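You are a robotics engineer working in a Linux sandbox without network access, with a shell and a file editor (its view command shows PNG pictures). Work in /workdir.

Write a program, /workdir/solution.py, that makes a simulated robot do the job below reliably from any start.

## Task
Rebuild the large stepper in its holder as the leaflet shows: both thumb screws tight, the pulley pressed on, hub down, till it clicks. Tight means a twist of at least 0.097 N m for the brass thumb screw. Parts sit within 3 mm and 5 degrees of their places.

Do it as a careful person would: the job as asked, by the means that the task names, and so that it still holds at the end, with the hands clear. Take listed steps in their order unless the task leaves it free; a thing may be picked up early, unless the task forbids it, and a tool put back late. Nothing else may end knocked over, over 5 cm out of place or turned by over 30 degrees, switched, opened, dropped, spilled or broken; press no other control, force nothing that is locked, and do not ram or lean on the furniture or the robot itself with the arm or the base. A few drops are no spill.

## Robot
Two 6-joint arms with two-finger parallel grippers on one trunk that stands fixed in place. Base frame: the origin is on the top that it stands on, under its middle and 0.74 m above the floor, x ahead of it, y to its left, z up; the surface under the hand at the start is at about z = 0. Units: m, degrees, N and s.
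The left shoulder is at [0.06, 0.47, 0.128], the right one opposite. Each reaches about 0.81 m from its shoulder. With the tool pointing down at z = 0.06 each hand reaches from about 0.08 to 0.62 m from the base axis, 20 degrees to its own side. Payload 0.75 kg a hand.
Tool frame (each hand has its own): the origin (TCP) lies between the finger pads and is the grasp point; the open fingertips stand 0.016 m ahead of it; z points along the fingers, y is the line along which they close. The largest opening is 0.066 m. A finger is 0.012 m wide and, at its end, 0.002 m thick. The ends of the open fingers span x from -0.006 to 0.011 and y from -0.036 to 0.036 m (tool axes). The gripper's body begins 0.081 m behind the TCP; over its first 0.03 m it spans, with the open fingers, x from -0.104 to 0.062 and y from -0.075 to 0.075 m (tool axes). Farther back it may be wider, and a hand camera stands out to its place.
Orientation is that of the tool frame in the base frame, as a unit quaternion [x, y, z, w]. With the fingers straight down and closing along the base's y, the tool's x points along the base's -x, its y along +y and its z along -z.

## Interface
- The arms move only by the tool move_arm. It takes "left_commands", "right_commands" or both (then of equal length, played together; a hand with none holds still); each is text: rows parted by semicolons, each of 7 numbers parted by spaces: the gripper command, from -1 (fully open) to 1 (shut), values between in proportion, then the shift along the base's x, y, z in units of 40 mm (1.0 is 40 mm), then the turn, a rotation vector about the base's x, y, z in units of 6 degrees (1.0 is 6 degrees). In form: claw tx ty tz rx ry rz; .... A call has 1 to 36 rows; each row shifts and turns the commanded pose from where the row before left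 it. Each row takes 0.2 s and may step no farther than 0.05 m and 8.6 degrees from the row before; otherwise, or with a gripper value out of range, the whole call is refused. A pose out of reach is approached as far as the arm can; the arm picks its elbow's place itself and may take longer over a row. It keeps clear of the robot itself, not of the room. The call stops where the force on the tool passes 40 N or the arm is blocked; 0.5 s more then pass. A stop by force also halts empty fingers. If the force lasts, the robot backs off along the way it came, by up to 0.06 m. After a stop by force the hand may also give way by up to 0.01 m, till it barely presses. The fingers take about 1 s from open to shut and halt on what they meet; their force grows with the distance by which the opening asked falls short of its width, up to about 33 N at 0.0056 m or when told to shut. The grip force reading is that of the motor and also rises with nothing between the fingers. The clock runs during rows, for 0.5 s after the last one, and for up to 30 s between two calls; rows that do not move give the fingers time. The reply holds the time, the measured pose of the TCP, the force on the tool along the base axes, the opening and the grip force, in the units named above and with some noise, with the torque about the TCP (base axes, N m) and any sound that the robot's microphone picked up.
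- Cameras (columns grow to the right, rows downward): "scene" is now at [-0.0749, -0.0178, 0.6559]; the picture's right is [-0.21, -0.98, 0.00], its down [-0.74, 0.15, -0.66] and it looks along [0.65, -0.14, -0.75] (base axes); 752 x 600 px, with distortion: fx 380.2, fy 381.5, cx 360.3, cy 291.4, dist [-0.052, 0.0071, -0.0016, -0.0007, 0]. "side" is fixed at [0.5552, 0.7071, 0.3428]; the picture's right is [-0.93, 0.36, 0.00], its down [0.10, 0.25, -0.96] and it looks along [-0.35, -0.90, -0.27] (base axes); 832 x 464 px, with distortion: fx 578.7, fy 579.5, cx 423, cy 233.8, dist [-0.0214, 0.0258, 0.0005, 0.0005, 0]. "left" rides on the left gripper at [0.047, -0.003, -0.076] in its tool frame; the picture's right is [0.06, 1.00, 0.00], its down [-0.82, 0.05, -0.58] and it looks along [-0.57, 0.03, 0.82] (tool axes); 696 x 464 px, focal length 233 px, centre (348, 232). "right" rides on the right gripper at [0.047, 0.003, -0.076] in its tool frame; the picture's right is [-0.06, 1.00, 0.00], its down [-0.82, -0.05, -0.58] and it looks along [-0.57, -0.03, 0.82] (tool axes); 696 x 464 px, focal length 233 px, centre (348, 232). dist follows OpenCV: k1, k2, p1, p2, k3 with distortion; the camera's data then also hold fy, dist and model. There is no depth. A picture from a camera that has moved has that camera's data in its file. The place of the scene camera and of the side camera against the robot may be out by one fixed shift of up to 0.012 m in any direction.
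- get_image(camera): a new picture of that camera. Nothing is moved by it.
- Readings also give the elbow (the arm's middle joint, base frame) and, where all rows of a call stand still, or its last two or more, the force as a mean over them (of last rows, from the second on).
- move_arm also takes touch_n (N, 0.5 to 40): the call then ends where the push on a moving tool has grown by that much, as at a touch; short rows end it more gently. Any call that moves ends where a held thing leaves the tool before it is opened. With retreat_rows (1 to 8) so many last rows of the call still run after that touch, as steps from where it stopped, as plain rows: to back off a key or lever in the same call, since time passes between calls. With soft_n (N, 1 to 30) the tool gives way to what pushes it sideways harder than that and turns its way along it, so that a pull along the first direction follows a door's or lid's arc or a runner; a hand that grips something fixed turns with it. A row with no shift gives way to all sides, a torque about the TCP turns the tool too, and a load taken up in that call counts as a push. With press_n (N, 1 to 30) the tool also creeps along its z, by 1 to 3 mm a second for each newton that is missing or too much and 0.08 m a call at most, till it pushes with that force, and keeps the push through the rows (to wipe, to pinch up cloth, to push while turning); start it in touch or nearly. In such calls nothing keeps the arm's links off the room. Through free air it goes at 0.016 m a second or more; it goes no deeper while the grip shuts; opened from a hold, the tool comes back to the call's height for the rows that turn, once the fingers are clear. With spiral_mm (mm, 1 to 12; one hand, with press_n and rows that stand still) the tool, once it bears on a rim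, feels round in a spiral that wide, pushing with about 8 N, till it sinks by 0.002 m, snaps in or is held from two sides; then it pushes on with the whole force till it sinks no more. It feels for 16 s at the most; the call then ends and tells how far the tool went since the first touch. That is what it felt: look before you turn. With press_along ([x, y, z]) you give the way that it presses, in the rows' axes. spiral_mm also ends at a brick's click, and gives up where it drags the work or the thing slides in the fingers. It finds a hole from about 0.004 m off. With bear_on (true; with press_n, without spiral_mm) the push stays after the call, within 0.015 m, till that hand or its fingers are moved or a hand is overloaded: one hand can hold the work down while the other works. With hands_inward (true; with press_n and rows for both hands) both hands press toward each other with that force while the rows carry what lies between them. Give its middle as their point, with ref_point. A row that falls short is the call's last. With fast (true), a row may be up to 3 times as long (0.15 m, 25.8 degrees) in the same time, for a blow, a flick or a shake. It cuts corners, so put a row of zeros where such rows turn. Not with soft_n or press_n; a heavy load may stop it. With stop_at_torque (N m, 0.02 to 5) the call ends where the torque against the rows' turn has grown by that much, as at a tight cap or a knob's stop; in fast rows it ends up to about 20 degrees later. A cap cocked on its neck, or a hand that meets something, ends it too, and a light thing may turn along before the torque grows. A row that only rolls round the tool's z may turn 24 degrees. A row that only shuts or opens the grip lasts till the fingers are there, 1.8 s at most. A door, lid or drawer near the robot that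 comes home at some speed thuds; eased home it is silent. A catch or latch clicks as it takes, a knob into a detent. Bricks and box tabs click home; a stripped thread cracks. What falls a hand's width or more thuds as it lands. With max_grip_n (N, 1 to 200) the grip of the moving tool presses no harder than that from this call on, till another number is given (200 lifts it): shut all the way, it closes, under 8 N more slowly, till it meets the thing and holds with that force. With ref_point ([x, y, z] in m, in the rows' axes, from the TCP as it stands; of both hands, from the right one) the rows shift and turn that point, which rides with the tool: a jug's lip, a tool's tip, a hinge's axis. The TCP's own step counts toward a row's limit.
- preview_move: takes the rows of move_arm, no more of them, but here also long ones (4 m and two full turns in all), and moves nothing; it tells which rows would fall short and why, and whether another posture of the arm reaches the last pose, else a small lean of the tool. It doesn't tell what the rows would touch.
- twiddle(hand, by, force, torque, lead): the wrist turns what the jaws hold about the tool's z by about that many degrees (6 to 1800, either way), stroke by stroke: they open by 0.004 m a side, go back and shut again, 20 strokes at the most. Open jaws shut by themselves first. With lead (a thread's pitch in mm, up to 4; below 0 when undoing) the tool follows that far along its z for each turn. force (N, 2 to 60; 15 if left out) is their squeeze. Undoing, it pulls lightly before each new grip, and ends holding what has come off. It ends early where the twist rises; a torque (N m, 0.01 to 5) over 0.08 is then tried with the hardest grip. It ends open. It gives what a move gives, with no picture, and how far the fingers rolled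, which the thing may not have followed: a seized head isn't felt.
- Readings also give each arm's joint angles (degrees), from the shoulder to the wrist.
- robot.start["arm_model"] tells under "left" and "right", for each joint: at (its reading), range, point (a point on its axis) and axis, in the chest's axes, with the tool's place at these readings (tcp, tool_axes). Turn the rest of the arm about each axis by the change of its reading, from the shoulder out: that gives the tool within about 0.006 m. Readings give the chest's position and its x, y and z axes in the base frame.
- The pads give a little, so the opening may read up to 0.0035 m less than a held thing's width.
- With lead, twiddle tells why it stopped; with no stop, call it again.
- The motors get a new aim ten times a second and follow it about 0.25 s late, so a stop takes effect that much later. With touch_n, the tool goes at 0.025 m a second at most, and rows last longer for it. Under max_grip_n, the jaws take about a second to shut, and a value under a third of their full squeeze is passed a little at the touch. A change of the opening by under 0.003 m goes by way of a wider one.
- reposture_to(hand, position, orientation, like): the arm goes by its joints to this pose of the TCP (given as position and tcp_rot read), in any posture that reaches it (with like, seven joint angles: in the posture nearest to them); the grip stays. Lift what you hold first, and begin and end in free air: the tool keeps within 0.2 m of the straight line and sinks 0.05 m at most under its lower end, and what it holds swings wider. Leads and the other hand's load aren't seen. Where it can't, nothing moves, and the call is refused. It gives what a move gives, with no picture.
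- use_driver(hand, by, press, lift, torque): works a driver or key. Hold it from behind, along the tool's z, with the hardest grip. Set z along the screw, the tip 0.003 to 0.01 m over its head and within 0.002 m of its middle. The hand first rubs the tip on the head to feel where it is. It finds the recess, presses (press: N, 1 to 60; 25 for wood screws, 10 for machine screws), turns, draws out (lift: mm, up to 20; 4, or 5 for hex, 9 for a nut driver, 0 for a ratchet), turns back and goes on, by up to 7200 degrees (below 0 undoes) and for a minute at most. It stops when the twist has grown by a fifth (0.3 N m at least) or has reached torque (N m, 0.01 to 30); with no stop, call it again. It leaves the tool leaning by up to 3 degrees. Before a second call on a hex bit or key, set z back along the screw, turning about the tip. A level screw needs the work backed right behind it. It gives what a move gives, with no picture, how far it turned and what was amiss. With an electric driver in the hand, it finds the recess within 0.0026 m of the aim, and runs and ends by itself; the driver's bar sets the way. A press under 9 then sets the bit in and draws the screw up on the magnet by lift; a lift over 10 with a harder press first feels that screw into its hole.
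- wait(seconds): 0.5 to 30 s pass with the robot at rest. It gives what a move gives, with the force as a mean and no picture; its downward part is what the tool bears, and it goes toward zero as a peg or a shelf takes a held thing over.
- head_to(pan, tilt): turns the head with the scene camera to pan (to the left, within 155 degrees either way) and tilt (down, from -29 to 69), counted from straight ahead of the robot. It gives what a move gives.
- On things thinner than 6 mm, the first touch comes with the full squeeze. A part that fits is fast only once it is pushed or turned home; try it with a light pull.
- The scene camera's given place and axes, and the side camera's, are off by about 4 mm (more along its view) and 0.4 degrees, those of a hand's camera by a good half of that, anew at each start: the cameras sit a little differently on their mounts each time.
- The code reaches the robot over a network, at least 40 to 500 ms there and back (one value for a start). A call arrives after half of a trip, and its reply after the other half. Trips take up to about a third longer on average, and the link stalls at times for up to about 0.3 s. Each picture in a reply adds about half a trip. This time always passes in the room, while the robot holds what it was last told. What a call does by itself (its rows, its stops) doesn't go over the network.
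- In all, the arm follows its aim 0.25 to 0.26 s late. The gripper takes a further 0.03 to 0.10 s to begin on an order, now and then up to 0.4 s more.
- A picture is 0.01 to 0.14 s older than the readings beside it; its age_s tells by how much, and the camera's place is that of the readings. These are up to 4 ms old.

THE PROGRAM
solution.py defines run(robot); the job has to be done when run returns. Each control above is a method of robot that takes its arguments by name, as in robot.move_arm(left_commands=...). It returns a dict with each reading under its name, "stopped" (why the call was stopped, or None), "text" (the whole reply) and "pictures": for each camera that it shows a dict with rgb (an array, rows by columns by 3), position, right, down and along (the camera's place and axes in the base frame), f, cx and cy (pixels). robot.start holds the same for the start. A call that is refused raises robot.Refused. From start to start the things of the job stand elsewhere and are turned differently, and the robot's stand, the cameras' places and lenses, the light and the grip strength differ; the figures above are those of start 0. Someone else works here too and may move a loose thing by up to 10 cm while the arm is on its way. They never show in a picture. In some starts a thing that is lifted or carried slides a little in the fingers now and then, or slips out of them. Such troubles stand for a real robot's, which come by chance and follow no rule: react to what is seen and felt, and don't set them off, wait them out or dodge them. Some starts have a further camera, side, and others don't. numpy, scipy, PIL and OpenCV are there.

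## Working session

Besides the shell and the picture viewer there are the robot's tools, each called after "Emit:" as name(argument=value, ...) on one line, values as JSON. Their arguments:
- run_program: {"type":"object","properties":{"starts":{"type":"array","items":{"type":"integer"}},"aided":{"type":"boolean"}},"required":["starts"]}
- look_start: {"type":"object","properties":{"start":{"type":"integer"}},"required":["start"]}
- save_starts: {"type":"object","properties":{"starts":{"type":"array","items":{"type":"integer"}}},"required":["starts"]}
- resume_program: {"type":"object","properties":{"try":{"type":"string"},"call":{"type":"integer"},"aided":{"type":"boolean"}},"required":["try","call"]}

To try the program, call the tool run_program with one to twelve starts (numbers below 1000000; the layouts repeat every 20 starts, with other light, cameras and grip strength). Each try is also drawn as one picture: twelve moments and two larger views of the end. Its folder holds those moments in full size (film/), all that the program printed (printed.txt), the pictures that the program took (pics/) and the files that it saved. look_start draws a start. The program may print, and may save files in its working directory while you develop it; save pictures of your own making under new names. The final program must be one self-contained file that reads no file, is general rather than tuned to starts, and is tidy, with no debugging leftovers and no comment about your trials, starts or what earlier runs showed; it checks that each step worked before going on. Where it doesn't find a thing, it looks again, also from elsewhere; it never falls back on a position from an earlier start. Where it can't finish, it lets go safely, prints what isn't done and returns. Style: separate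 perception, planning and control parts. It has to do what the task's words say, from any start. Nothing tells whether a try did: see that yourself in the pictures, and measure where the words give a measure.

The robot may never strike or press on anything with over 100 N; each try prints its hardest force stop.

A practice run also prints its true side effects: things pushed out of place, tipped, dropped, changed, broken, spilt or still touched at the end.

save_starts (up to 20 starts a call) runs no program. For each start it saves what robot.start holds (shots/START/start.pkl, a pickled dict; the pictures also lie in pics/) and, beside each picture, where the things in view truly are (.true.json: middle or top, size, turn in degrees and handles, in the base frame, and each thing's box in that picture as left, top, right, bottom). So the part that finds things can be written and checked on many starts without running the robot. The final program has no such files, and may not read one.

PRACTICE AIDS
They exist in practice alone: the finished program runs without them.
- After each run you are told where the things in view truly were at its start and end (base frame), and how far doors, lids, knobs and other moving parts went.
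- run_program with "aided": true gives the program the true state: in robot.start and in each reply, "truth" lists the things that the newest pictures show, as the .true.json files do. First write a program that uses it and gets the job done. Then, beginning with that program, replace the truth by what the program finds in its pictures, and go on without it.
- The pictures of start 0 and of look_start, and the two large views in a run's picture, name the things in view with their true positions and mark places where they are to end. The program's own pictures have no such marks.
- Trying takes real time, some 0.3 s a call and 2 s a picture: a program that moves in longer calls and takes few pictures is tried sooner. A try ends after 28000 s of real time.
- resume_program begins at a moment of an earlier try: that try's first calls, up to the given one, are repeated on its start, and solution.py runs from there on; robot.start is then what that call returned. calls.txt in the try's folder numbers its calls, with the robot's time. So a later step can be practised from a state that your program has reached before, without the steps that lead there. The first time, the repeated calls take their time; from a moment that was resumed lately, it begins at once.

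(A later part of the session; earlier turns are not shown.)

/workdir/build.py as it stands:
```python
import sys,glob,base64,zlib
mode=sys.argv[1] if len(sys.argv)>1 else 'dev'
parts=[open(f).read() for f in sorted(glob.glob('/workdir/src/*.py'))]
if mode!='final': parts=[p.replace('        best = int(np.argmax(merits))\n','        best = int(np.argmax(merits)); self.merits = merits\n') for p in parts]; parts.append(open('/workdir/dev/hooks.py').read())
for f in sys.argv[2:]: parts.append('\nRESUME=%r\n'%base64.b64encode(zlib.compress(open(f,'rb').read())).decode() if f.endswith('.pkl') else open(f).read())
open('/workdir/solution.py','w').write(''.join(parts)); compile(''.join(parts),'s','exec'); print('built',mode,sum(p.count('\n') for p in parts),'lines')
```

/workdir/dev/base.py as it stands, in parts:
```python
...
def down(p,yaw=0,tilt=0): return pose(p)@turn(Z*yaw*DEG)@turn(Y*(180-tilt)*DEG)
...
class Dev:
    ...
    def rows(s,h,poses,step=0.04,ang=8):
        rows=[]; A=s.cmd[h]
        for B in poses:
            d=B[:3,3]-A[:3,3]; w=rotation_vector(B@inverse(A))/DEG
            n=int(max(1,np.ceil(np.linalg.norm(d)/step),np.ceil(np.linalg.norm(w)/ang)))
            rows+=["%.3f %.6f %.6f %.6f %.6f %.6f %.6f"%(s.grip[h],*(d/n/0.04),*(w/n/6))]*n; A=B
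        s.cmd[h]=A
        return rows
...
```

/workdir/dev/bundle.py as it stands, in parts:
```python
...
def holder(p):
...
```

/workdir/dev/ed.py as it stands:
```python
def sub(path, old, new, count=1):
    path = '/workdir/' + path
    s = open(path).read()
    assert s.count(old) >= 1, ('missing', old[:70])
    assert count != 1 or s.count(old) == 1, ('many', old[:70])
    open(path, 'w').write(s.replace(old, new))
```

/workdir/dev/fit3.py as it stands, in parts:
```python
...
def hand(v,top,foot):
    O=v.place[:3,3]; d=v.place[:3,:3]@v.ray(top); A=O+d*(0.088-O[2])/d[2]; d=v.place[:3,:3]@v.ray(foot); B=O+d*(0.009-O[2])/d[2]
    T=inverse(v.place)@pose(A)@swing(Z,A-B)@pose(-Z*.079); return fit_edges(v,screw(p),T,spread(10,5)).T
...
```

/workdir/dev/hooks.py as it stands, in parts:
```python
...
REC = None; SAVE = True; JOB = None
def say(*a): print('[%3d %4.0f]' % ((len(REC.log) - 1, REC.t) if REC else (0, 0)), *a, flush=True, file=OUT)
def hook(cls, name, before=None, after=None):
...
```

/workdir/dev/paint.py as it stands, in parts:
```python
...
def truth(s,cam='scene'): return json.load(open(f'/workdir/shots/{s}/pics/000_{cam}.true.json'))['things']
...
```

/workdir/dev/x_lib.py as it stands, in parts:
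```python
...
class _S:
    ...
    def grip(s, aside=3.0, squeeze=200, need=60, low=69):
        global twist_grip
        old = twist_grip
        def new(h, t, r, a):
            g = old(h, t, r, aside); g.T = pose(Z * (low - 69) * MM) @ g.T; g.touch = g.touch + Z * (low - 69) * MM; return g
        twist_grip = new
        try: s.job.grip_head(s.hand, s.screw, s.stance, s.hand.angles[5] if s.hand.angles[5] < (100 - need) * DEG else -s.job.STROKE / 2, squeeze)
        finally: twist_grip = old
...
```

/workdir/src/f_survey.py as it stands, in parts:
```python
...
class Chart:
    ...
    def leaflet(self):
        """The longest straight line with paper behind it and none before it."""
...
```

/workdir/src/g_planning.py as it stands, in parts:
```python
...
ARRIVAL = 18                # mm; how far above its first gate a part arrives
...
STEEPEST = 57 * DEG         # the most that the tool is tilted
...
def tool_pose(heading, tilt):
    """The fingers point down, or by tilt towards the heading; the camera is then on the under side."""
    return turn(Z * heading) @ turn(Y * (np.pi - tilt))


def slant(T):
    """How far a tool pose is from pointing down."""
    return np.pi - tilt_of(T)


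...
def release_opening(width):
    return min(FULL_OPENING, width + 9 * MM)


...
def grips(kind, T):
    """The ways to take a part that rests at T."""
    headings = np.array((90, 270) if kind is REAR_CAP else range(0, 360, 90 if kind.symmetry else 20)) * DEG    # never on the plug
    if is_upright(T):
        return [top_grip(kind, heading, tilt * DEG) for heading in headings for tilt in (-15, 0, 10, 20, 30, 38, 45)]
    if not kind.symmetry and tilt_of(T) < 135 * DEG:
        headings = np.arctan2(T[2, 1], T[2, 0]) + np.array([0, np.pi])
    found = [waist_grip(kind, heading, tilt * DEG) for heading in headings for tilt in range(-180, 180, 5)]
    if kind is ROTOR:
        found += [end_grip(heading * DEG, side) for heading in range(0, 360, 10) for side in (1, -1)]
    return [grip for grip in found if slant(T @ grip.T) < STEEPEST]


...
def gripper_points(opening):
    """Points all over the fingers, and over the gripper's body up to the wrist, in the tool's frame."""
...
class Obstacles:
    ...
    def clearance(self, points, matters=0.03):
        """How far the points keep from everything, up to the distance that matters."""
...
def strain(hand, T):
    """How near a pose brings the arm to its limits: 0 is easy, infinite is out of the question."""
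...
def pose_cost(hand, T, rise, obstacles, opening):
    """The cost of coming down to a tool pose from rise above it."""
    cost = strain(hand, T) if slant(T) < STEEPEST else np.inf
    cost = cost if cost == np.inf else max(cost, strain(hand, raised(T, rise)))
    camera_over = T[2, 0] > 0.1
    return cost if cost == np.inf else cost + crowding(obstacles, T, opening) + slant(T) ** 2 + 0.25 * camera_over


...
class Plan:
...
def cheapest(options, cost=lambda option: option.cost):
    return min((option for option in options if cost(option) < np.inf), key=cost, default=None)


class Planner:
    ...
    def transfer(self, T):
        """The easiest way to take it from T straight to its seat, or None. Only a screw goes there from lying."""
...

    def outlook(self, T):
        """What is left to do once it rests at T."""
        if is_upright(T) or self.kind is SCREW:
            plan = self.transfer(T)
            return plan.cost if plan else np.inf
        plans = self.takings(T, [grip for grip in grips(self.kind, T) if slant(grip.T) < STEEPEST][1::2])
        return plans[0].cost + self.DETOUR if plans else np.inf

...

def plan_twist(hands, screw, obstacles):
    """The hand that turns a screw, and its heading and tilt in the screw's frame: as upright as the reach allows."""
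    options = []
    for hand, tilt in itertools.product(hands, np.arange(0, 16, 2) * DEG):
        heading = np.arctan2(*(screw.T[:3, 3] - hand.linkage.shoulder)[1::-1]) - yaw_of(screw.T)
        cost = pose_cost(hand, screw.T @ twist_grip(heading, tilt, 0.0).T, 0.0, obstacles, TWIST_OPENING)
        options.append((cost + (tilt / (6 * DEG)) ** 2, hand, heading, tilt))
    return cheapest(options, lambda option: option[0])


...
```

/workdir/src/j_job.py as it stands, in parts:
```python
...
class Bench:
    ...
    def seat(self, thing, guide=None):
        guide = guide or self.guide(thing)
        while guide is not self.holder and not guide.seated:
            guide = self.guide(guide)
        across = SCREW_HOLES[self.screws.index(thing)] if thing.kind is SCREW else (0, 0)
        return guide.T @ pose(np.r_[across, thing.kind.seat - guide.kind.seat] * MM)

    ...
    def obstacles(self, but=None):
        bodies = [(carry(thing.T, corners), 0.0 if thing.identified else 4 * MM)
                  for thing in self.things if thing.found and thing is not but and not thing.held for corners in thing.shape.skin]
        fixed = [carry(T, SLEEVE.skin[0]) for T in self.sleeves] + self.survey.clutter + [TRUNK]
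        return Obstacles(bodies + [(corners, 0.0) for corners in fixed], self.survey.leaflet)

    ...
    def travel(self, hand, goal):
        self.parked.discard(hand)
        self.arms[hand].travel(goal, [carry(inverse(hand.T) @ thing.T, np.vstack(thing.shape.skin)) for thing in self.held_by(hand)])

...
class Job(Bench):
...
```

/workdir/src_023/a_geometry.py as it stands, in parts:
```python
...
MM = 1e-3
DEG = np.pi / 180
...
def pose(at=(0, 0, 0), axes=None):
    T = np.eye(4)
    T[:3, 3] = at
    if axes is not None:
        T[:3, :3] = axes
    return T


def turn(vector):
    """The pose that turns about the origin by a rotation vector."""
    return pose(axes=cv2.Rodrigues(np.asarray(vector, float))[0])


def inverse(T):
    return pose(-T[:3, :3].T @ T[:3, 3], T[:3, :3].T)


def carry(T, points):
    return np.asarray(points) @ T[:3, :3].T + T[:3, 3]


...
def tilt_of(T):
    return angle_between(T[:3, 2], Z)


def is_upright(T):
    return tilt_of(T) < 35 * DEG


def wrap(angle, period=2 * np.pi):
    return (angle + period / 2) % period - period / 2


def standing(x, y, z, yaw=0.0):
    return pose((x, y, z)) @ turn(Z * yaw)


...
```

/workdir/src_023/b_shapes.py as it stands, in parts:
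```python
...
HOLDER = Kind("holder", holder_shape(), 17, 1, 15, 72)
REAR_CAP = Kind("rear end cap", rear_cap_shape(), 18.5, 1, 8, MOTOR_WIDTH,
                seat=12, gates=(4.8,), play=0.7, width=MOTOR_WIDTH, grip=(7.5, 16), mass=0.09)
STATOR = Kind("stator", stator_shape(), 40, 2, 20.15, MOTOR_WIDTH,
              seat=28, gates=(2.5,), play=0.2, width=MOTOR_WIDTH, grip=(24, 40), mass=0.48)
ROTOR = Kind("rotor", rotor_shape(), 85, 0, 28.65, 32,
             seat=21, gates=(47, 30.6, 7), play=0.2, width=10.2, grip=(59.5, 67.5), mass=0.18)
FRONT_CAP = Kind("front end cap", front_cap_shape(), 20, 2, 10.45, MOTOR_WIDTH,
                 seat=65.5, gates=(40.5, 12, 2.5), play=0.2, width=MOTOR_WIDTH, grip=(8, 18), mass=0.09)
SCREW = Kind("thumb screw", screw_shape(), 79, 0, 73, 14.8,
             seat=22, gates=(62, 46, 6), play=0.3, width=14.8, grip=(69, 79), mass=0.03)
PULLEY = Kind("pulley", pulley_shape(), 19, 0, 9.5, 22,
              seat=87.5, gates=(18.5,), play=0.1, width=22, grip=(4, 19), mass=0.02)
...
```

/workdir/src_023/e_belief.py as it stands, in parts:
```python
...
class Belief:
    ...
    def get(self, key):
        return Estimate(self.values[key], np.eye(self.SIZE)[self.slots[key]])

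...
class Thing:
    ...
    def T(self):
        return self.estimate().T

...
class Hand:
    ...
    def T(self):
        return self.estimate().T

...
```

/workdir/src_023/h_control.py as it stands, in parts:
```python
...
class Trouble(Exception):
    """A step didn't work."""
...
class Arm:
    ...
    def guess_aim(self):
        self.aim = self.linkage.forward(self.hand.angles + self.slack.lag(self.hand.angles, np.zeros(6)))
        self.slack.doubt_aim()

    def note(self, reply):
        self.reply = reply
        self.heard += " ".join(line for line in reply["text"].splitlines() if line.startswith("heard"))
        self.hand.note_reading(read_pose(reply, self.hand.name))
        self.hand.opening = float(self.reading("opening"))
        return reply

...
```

```bash
cd /workdir/dev && python - <<'E'
s=open('/workdir/src/g_planning.py').read()
a=s.index('    def outlook(self, T):'); b=s.index('def plan_twist')
s=s[:a]+'''    def rests(self, hold, quarters):
        """Its poses on a floor, tipped by so many quarter turns, that the tool at hold in its frame can give it."""
        kind, by_ends = self.kind, abs(hold[2, 1]) > 0.7
        heading = np.arctan2(hold[1, 2], hold[0, 2]) if by_ends else np.arctan2(-hold[0, 1], hold[1, 1])
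        heading -= wrap(heading, np.pi / 2) * bool(kind.symmetry)
        found = [pose(X * np.sin(tipped) * (kind.waist - kind.height / 2) * MM) @ kind.rest(tipped) @ turn(-Z * heading)
                 for tipped in ((np.pi / 2, -np.pi / 2) if quarters == 1 else (quarters * np.pi / 2,))]
        return [rest for rest in found if slant(rest @ hold) < STEEPEST and (quarters == 1 or kind is not SCREW)
                and carry(rest @ hold, gripper_points(0.0)[1])[:, 2].min() > 8 * MM
                and not (kind is REAR_CAP and rest[2, 1] > 0.5)]     # not on its plug

    def outlook(self, T):
        """What is left to do once it rests at T."""
        quarters = quarters_tipped(T)
        if not quarters or self.kind is SCREW:
            plan = self.transfer(T)
            return plan.cost if plan else np.inf
        plans = self.takings(T, [grip for grip in grips(self.kind, T)[::2] if self.rests(grip.T, quarters - 1)])
        return plans[0].cost + quarters * self.DETOUR if plans else np.inf

    def free_places(self, lying, count):
        """Places with room for it, near the seat but not too near, and apart from each other."""
        radius = (np.hypot(self.kind.girth, self.kind.height if lying else self.kind.girth) / 2 + 13) * MM
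        chosen = []
        for point, room in sorted(self.places, key=lambda place: np.linalg.norm(place[0] - self.seat[:3, 3])):
            if (room > radius and self.obstacles.clearance(point[None], 0.1) > radius
                    and all(np.linalg.norm(point - other) > 0.06 for other in chosen)):
                chosen.append(point)
        return chosen[:count]

    def puttings(self, hand, hold, width, quarters):
        """The poses on the table that it can be given with this hold, each with its cost, the easiest first."""
        options = []
        for rest, point in itertools.product(self.rests(hold, quarters), self.free_places(quarters == 1, 12)):
            goals = [standing(*point, yaw * DEG) @ rest for yaw in range(0, 360, 30)]
            costs = [(pose_cost(hand, goal @ hold, 0.06, self.obstacles, release_opening(width)), goal) for goal in goals]
            options += costs if quarters else [min(costs, key=lambda option: option[0])]
        return sorted((option for option in options if option[0] < np.inf), key=lambda option: option[0])

    def putting(self, hand, hold, width, ways=(0, 1, 2)):
        """The best of those poses, as near upright as can be done, with the cost of all that follows. Or None."""
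        for quarters in ways:
            options = self.puttings(hand, hold, width, quarters)[:(5, 60, 20)[quarters]]
            best = cheapest([(cost + self.outlook(goal), goal) for cost, goal in options], lambda option: option[0])
            if best:
                return best
        return None

    def relay(self, T):
        """The easiest way to take it from T to a place where it rests better, or None."""
        takings = self.takings(T, grips(self.kind, T))
        for quarters in range(quarters_tipped(T) + 1):
            able = sorted((plan for plan in takings if self.rests(plan.grip.T, quarters)),
                          key=lambda plan: plan.cost + (slant(plan.grip.T) - quarters * np.pi / 2) ** 2)
            tried = ((plan, self.putting(plan.hand, plan.grip.T, plan.grip.width, [quarters])) for plan in able[:20])
            found = (Plan(plan.cost + putting[0], plan.hand, plan.grip) for plan, putting in tried if putting)
            best = cheapest(itertools.islice(found, 3 if quarters else 8))
            if best:
                return best
        return None


'''+s[b:]
s=s.replace("if not kind.symmetry and tilt_of(T) < 135 * DEG:","if not kind.symmetry and quarters_tipped(T) == 1:")
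open('/workdir/src/g_planning.py','w').write(s)
from ed import sub
sub('src/a_geometry.py','''def wrap(angle''','''def quarters_tipped(T):
    """0 for a thing that stands upright, 1 for one on its side, 2 for one upside down."""
    return 0 if is_upright(T) else 1 if tilt_of(T) < 135 * DEG else 2


def wrap(angle''')
E
time python resttest.py 200 207 210 211 219 218 | cut -c1-190
```

```text
200 front t180 [0.35, -0.1] | r -35 c11.2 ->[0.21, -0.18] t90 (55) | r -40 c2.6 ->[0.2, -0.03] t0 (50) SET l  20 c0.6 6s
207 front t180 [0.42, -0.14] | r -35 c10.4 ->[0.25, -0.06] t90 (55) | l -40 c2.4 ->[0.38, 0.22] t0 (50) SET l  20 c0.6 6s
210 front t180 [0.2, -0.1] | r -35 c11.2 ->[0.21, -0.25] t90 (55) | r  55 c2.2 ->[0.31, -0.14] t0 (-35) SET r  10 c0.3 3s
211 front t180 [0.35, 0.19] | l -35 c10.5 ->[0.28, 0.16] t90 (55) | l -40 c2.2 ->[0.28, 0.15] t0 (50) SET l  20 c0.6 5s
219 front t180 [0.13, -0.03] | r  50 c11.2 ->[0.12, -0.17] t90 (-40) | r  55 c2.4 ->[0.31, -0.14] t0 (-35) SET r  20 c0.6 5s
218 front t180 [0.17, 0.08] | l  45 c10.7 ->[0.43, 0.27] t90 (-45) | l -40 c2.0 ->[0.35, 0.26] t0 (50) SET l  10 c0.3 6s
200 front t90 [0.35, 0.15] | l  -0 c8.7 ->[0.25, 0.12] t90 (-0) | l -40 c2.7 ->[0.2, 0.04] t0 (50) SET l  20 c0.6 9s
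207 front t90 [0.28, -0.03] | l -40 c2.3 ->[0.38, 0.22] t0 (50) SET l  20 c0.6 1s
210 front t90 [0.31, -0.1] | r  -0 c8.7 ->[0.2, -0.25] t90 (-0) | r -40 c2.3 ->[0.49, -0.32] t0 (50) SET r  10 c0.3 5s
211 front t90 [0.35, 0.15] | l  -0 c8.7 ->[0.13, 0.2] t90 (-0) | l -40 c2.2 ->[0.28, 0.15] t0 (50) SET l  20 c0.6 6s
219 front t90 [0.13, 0.08] | l  -0 c8.8 ->[0.18, 0.22] t90 (-0) | l -40 c2.4 ->[0.17, 0.22] t0 (50) SET l  -0 c0.2 9s
218 front t90 [0.17, 0.12] | l -40 c3.8 ->[0.35, 0.26] t0 (50) SET l  10 c0.3 1s
200 pulle t180 [0.24, 0.01] | l -35 c11.8 ->[0.39, 0.16] t90 (55) | l -40 c2.9 ->[0.38, 0.15] t0 (50) SET l  20 c0.6 9s
207 pulle t180 [0.35, 0.19] | l  50 c11.6 ->[0.32, 0.19] t90 (-40) | l -35 c2.6 ->[0.38, 0.19] t0 (55) SET l  20 c0.4 7s
210 pulle t180 [0.35, -0.14] | r  50 c11.7 ->[0.27, -0.1] t90 (-40) | r  55 c2.3 ->[0.35, -0.1] t0 (-35) SET r  10 c0.2 6s
211 pulle t180 [0.31, -0.21] | r  50 c11.6 ->[0.25, -0.18] t90 (-40) | r  55 c2.5 ->[0.24, -0.17] t0 (-35) SET r  10 c0.3 8s
219 pulle t180 [0.17, 0.19] | l -35 c11.8 ->[0.28, 0.23] t90 (55) | l -35 c2.4 ->[0.28, 0.22] t0 (55) SET l  -0 c0.2 7s
218 pulle t180 [0.2, 0.04] | l -35 c11.8 ->[0.32, 0.23] t90 (55) | l -35 c2.4 ->[0.31, 0.22] t0 (55) SET l  10 c0.2 5s
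200 pulle t90 [0.38, -0.1] | r  10 c9.4 ->[0.34, -0.17] t90 (10) | r -35 c2.9 ->[0.31, -0.1] t0 (55) SET l  30 c0.8 8s
207 pulle t90 [0.24, 0.04] | l  50 c3.1 ->[0.38, 0.19] t0 (-40) SET l  20 c0.4 1s
210 pulle t90 [0.28, -0.1] | r -35 c3.9 ->[0.35, -0.1] t0 (55) SET r  10 c0.2 3s
211 pulle t90 [0.31, 0.15] | l  -0 c9.3 ->[0.27, 0.23] t90 (-0) | l -35 c2.6 ->[0.28, 0.15] t0 (55) SET l  20 c0.4 5s
219 pulle t90 [0.2, -0.06] | r   5 c9.4 ->[0.3, -0.1] t90 (5) | r -35 c2.6 ->[0.31, -0.1] t0 (55) SET r  20 c0.4 8s
218 pulle t90 [0.2, 0.08] | l -35 c2.8 ->[0.31, 0.22] t0 (55) SET l  10 c0.2 4s
200 rear  t180 [0.24, 0.12] | l -35 c12.0 ->[0.2, 0.18] t90 (55) | l -40 c3.3 ->[0.24, 0.12] t0 (50) SET l  10 c1.1 2s
207 rear  t180 [0.28, -0.03] | r   5 c16.8 ->[0.35, -0.14] t180 (5) | l  50 c10.7 ->[0.18, 0.19] t90 (-40) | l  55 c3.3 ->[0.17, 0.19] t0 (-35) SET l  10 c1.1 6s
210 rear  t180 [0.13, 0.12] | l -35 c10.9 ->[0.34, 0.29] t90 (55) | l -45 c3.0 ->[0.31, 0.22] t0 (45) SET l  -0 c0.9 3s
211 rear  t180 [0.28, -0.17] | r -35 c10.9 ->[0.12, -0.14] t90 (55) | r -40 c2.7 ->[0.28, -0.17] t0 (50) SET r  -0 c1.0 3s
219 rear  t180 [0.13, 0.08] | l  45 c10.5 ->[0.28, 0.27] t90 (-45) | l -45 c3.2 ->[0.17, 0.22] t0 (45) SET l  -0 c0.9 5s
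218 rear  t180 [0.24, -0.03] | r -35 c11.1 ->[0.23, 0.01] t90 (55) | r  55 c3.7 ->[0.2, 0.12] t0 (-35) SET l  -0 c0.9 3s
200 rear  t90 [0.35, 0.15] | l -40 c4.8 ->[0.24, 0.12] t0 (50) SET l  10 c1.1 0s
207 rear  t90 [0.31, 0.01] | r -40 c3.5 ->[0.17, -0.03] t0 (50) SET l  10 c1.1 1s
210 rear  t90 [0.31, -0.17] | r -35 c4.3 ->[0.31, 0.22] t0 (55) SET l  -0 c0.9 1s
211 rear  t90 [0.31, -0.17] | r -40 c3.0 ->[0.28, -0.17] t0 (50) SET r  -0 c1.0 1s
219 rear  t90 [0.2, -0.03] | r -40 c3.6 ->[0.31, -0.14] t0 (50) SET r  10 c1.1 1s
218 rear  t90 [0.38, -0.1] | r  -0 c8.8 ->[0.36, -0.1] t90 (-0) | r -40 c3.7 ->[0.35, -0.14] t0 (50) SET r  10 c1.3 4s
200 rotor t90 [0.35, -0.1] | r  45 c2.5 ->[0.31, -0.14] t0 (-45) SET r  30 c0.6 4s
207 rotor t90 [0.35, -0.14] | r -35 c2.0 ->[0.24, -0.06] t0 (55) SET l  20 c0.3 4s
210 rotor t90 [0.13, -0.1] | r  -0 c8.7 ->[0.3, -0.35] t90 (-0) | r -35 c1.9 ->[0.31, -0.17] t0 (55) SET r  10 c0.1 8s
211 rotor t90 [0.35, 0.15] | l -35 c2.0 ->[0.35, 0.22] t0 (55) SET l  20 c0.3 4s
219 rotor t90 [0.17, 0.04] | l -35 c2.3 ->[0.31, 0.26] t0 (55) SET l  -0 c0.0 3s
218 rotor t90 [0.38, -0.14] | r  -0 c8.8 ->[0.38, -0.29] t90 (-0) | r  50 c1.9 ->[0.24, -0.03] t0 (-40) SET l  10 c0.1 10s
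200 stato t180 [0.35, 0.15] | l  55 c10.4 ->[0.22, 0.11] t90 (-35) | l -40 c2.1 ->[0.24, 0.12] t0 (50) SET l  10 c0.3 7s
207 stato t180 [0.42, -0.14] | l  45 c10.9 ->[0.39, 0.24] t90 (-45) | l  55 c2.0 ->[0.17, 0.19] t0 (-35) SET l  20 c0.3 4s
210 stato t180 [0.31, 0.22] | l -35 c10.4 ->[0.37, 0.21] t90 (55) | l -40 c1.7 ->[0.31, 0.22] t0 (50) SET l  -0 c0.0 5s
211 stato t180 [0.31, 0.19] | l  50 c10.3 ->[0.26, 0.14] t90 (-40) | l -40 c1.9 ->[0.28, 0.15] t0 (50) SET l  10 c0.3 6s
219 stato t180 [0.17, 0.15] | l -35 c10.5 ->[0.27, 0.24] t90 (55) | l -40 c1.7 ->[0.17, 0.22] t0 (50) SET l  -0 c0.0 7s
218 stato t180 [0.38, -0.14] | l  50 c10.6 ->[0.22, 0.27] t90 (-40) | l  50 c1.8 ->[0.35, 0.26] t0 (-40) SET l  -0 c0.1 7s
200 stato t90 [0.31, -0.14] | r -35 c3.0 ->[0.2, -0.03] t0 (55) SET l  20 c0.3 1s
207 stato t90 [0.35, 0.19] | l -35 c2.2 ->[0.38, 0.22] t0 (55) SET l  20 c0.3 1s
210 stato t90 [0.38, 0.12] | l -35 c2.4 ->[0.31, 0.22] t0 (55) SET l  -0 c0.0 1s
211 stato t90 [0.31, 0.15] | l -40 c2.0 ->[0.28, 0.15] t0 (50) SET l  10 c0.3 1s
219 stato t90 [0.35, -0.1] | r   5 c8.8 ->[0.21, 0.06] t90 (5) | l -40 c1.9 ->[0.17, 0.22] t0 (50) SET l  -0 c0.0 9s
218 stato t90 [0.24, 0.12] | l -35 c3.5 ->[0.35, 0.26] t0 (55) SET l  -0 c0.0 1s
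200 thumb t90 [0.31, -0.14] SET l  36 c2.2 0s
200 thumb t90 [0.35, 0.15] | l   4 c1.9 ->[0.26, 0.15] t86 (4) SET l  46 c1.8 5s
207 thumb t90 [0.46, -0.14] SET r  31 c4.3 0s
207 thumb t90 [0.35, -0.03] SET l  46 c1.9 0s
210 thumb t90 [0.42, 0.01] | l  14 c2.0 ->[0.28, 0.2] t86 (14) SET l  46 c1.7 5s
210 thumb t90 [0.13, -0.06] SET r  36 c2.3 0s
211 thumb t90 [0.31, -0.17] | r  -1 c1.8 ->[0.3, -0.21] t86 (-1) SET r  46 c1.7 5s
211 thumb t90 [0.28, -0.17] | r   1 c1.8 ->[0.31, -0.19] t86 (1) SET l  46 c1.7 3s
219 thumb t90 [0.17, -0.06] SET l  31 c2.4 0s
219 thumb t90 [0.38, -0.14] SET r  46 c1.8 0s
218 thumb t90 [0.2, 0.08] SET l  36 c1.8 0s
218 thumb t90 [0.35, -0.1] SET r  46 c1.8 0s
real	2m30.682s
user	4m43.947s
sys	0m0.409s
```

```bash
cd /workdir/dev && python - <<'E'
from ed import sub
sub('src/g_planning.py','''        kind, by_ends = self.kind, abs(hold[2, 1]) > 0.7
''','''        kind, by_ends = self.kind, abs(hold[2, 1]) > 0.7
        if quarters not in {SCREW: (1,), ROTOR: (0, 1)}.get(kind, (0, 1, 2)):
            return []
''')
sub('src/g_planning.py','''        return [rest for rest in found if slant(rest @ hold) < STEEPEST and (quarters == 1 or kind is not SCREW)
                and carry(rest @ hold, gripper_points(0.0)[1])[:, 2].min() > 8 * MM
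                and not (kind is REAR_CAP and rest[2, 1] > 0.5)]     # not on its plug
''','''        return [rest for rest in found
                if slant(rest @ hold) < STEEPEST and carry(rest @ hold, gripper_points(0.0)[1])[:, 2].min() > 8 * MM
                and not (kind is REAR_CAP and rest[2, 1] > 0.5)]     # not on its plug
''')
E
cat > x_inj.py <<'E'

# dev only: opens the fingers in mid-air once for some parts, to practise getting over a drop
_NAMES = {HOLDER: 'motor holder', REAR_CAP: 'rear end cap', STATOR: 'wound stator', ROTOR: 'toothed rotor', FRONT_CAP: 'front end cap', SCREW: 'brass thumb screw', PULLEY: 'blue belt pulley'}
_X = {}
def _truth(thing):
    return [(np.round(np.array(t['centre']) * 1e3).tolist(), t['tilt']) for t in REC.truth.get(_NAMES[thing.kind], [])]
_set_in = Job.set_in
def _x_set_in(job, hand, thing, yaw):
    if not _X:
        rng = _X['rng'] = np.random.default_rng(int(job.robot.start['pictures']['scene']['rgb'].sum()) % 100000)
        _X['v'] = [[job.rear, job.front][rng.integers(2)], [job.rotor, job.screws[rng.integers(2)]][rng.integers(2)]] + [job.pulley] * (rng.random() < .6)
    if thing not in _X['v']: return _set_in(job, hand, thing, yaw)
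    _X['v'].remove(thing); rng = _X['rng']; hold = inverse(thing.T) @ hand.T; arm = job.arms[hand]
    goal = job.seat(thing) @ pose(Z * (thing.kind.gates[0] + ARRIVAL) * MM) @ turn(Z * yaw) @ hold; lo = 0.25
    if (thing.kind.symmetry or thing.kind is PULLEY) and rng.random() < 0.65:
        opts = []
        for _ in range(400):
            T = pose((rng.uniform(.24, .42), rng.uniform(-.2, .2), .15)) @ tool_pose(rng.uniform(0, 6.28), rng.uniform(-1, 1) * 1.2) @ turn(Z * rng.uniform(0, 6.28))
            if np.linalg.norm((T - job.holder.T)[:2, 3]) > .11 and strain(hand, T) < 3 and job.survey.leaflet.clearance(carry(T, np.vstack(gripper_points(.066)))).min() > .02: opts.append((tilt_of(T @ inverse(hold)), T))
        if opts: goal = max(opts, key=lambda o: o[0])[1]; lo = 0.85
    def cut(rows, **o):
        k = int(len(rows) * rng.uniform(lo, 0.9)); rows = rows[:k + 2]
        for a in range(0, len(rows), 36):
            text = "; ".join(" ".join(f"{v:.5f}" for v in (arm.claw if a + i < k else -1, *row)) for i, row in enumerate(rows[a:a + 36]))
            arm.note(job.robot.move_arm(**{hand.name + "_commands": text}))
        arm.aim = arm.aim; arm.guess_aim(); raise Trouble('X dropped the ' + thing.kind.name)
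    arm.play = cut
    try: job.travel(hand, goal)
    finally: del arm.play
Job.set_in = _x_set_in
hook(Eyes, 'identify', after=lambda r, eyes, hand, thing, margin: say('   TRUE', _truth(thing)))
hook(Bench, 'put_down', after=lambda r, job, hand, thing: say('   TRUE', _truth(thing)))
E
cd .. && python build.py dev dev/x_inj.py
```

```text
built dev 2486 lines
```

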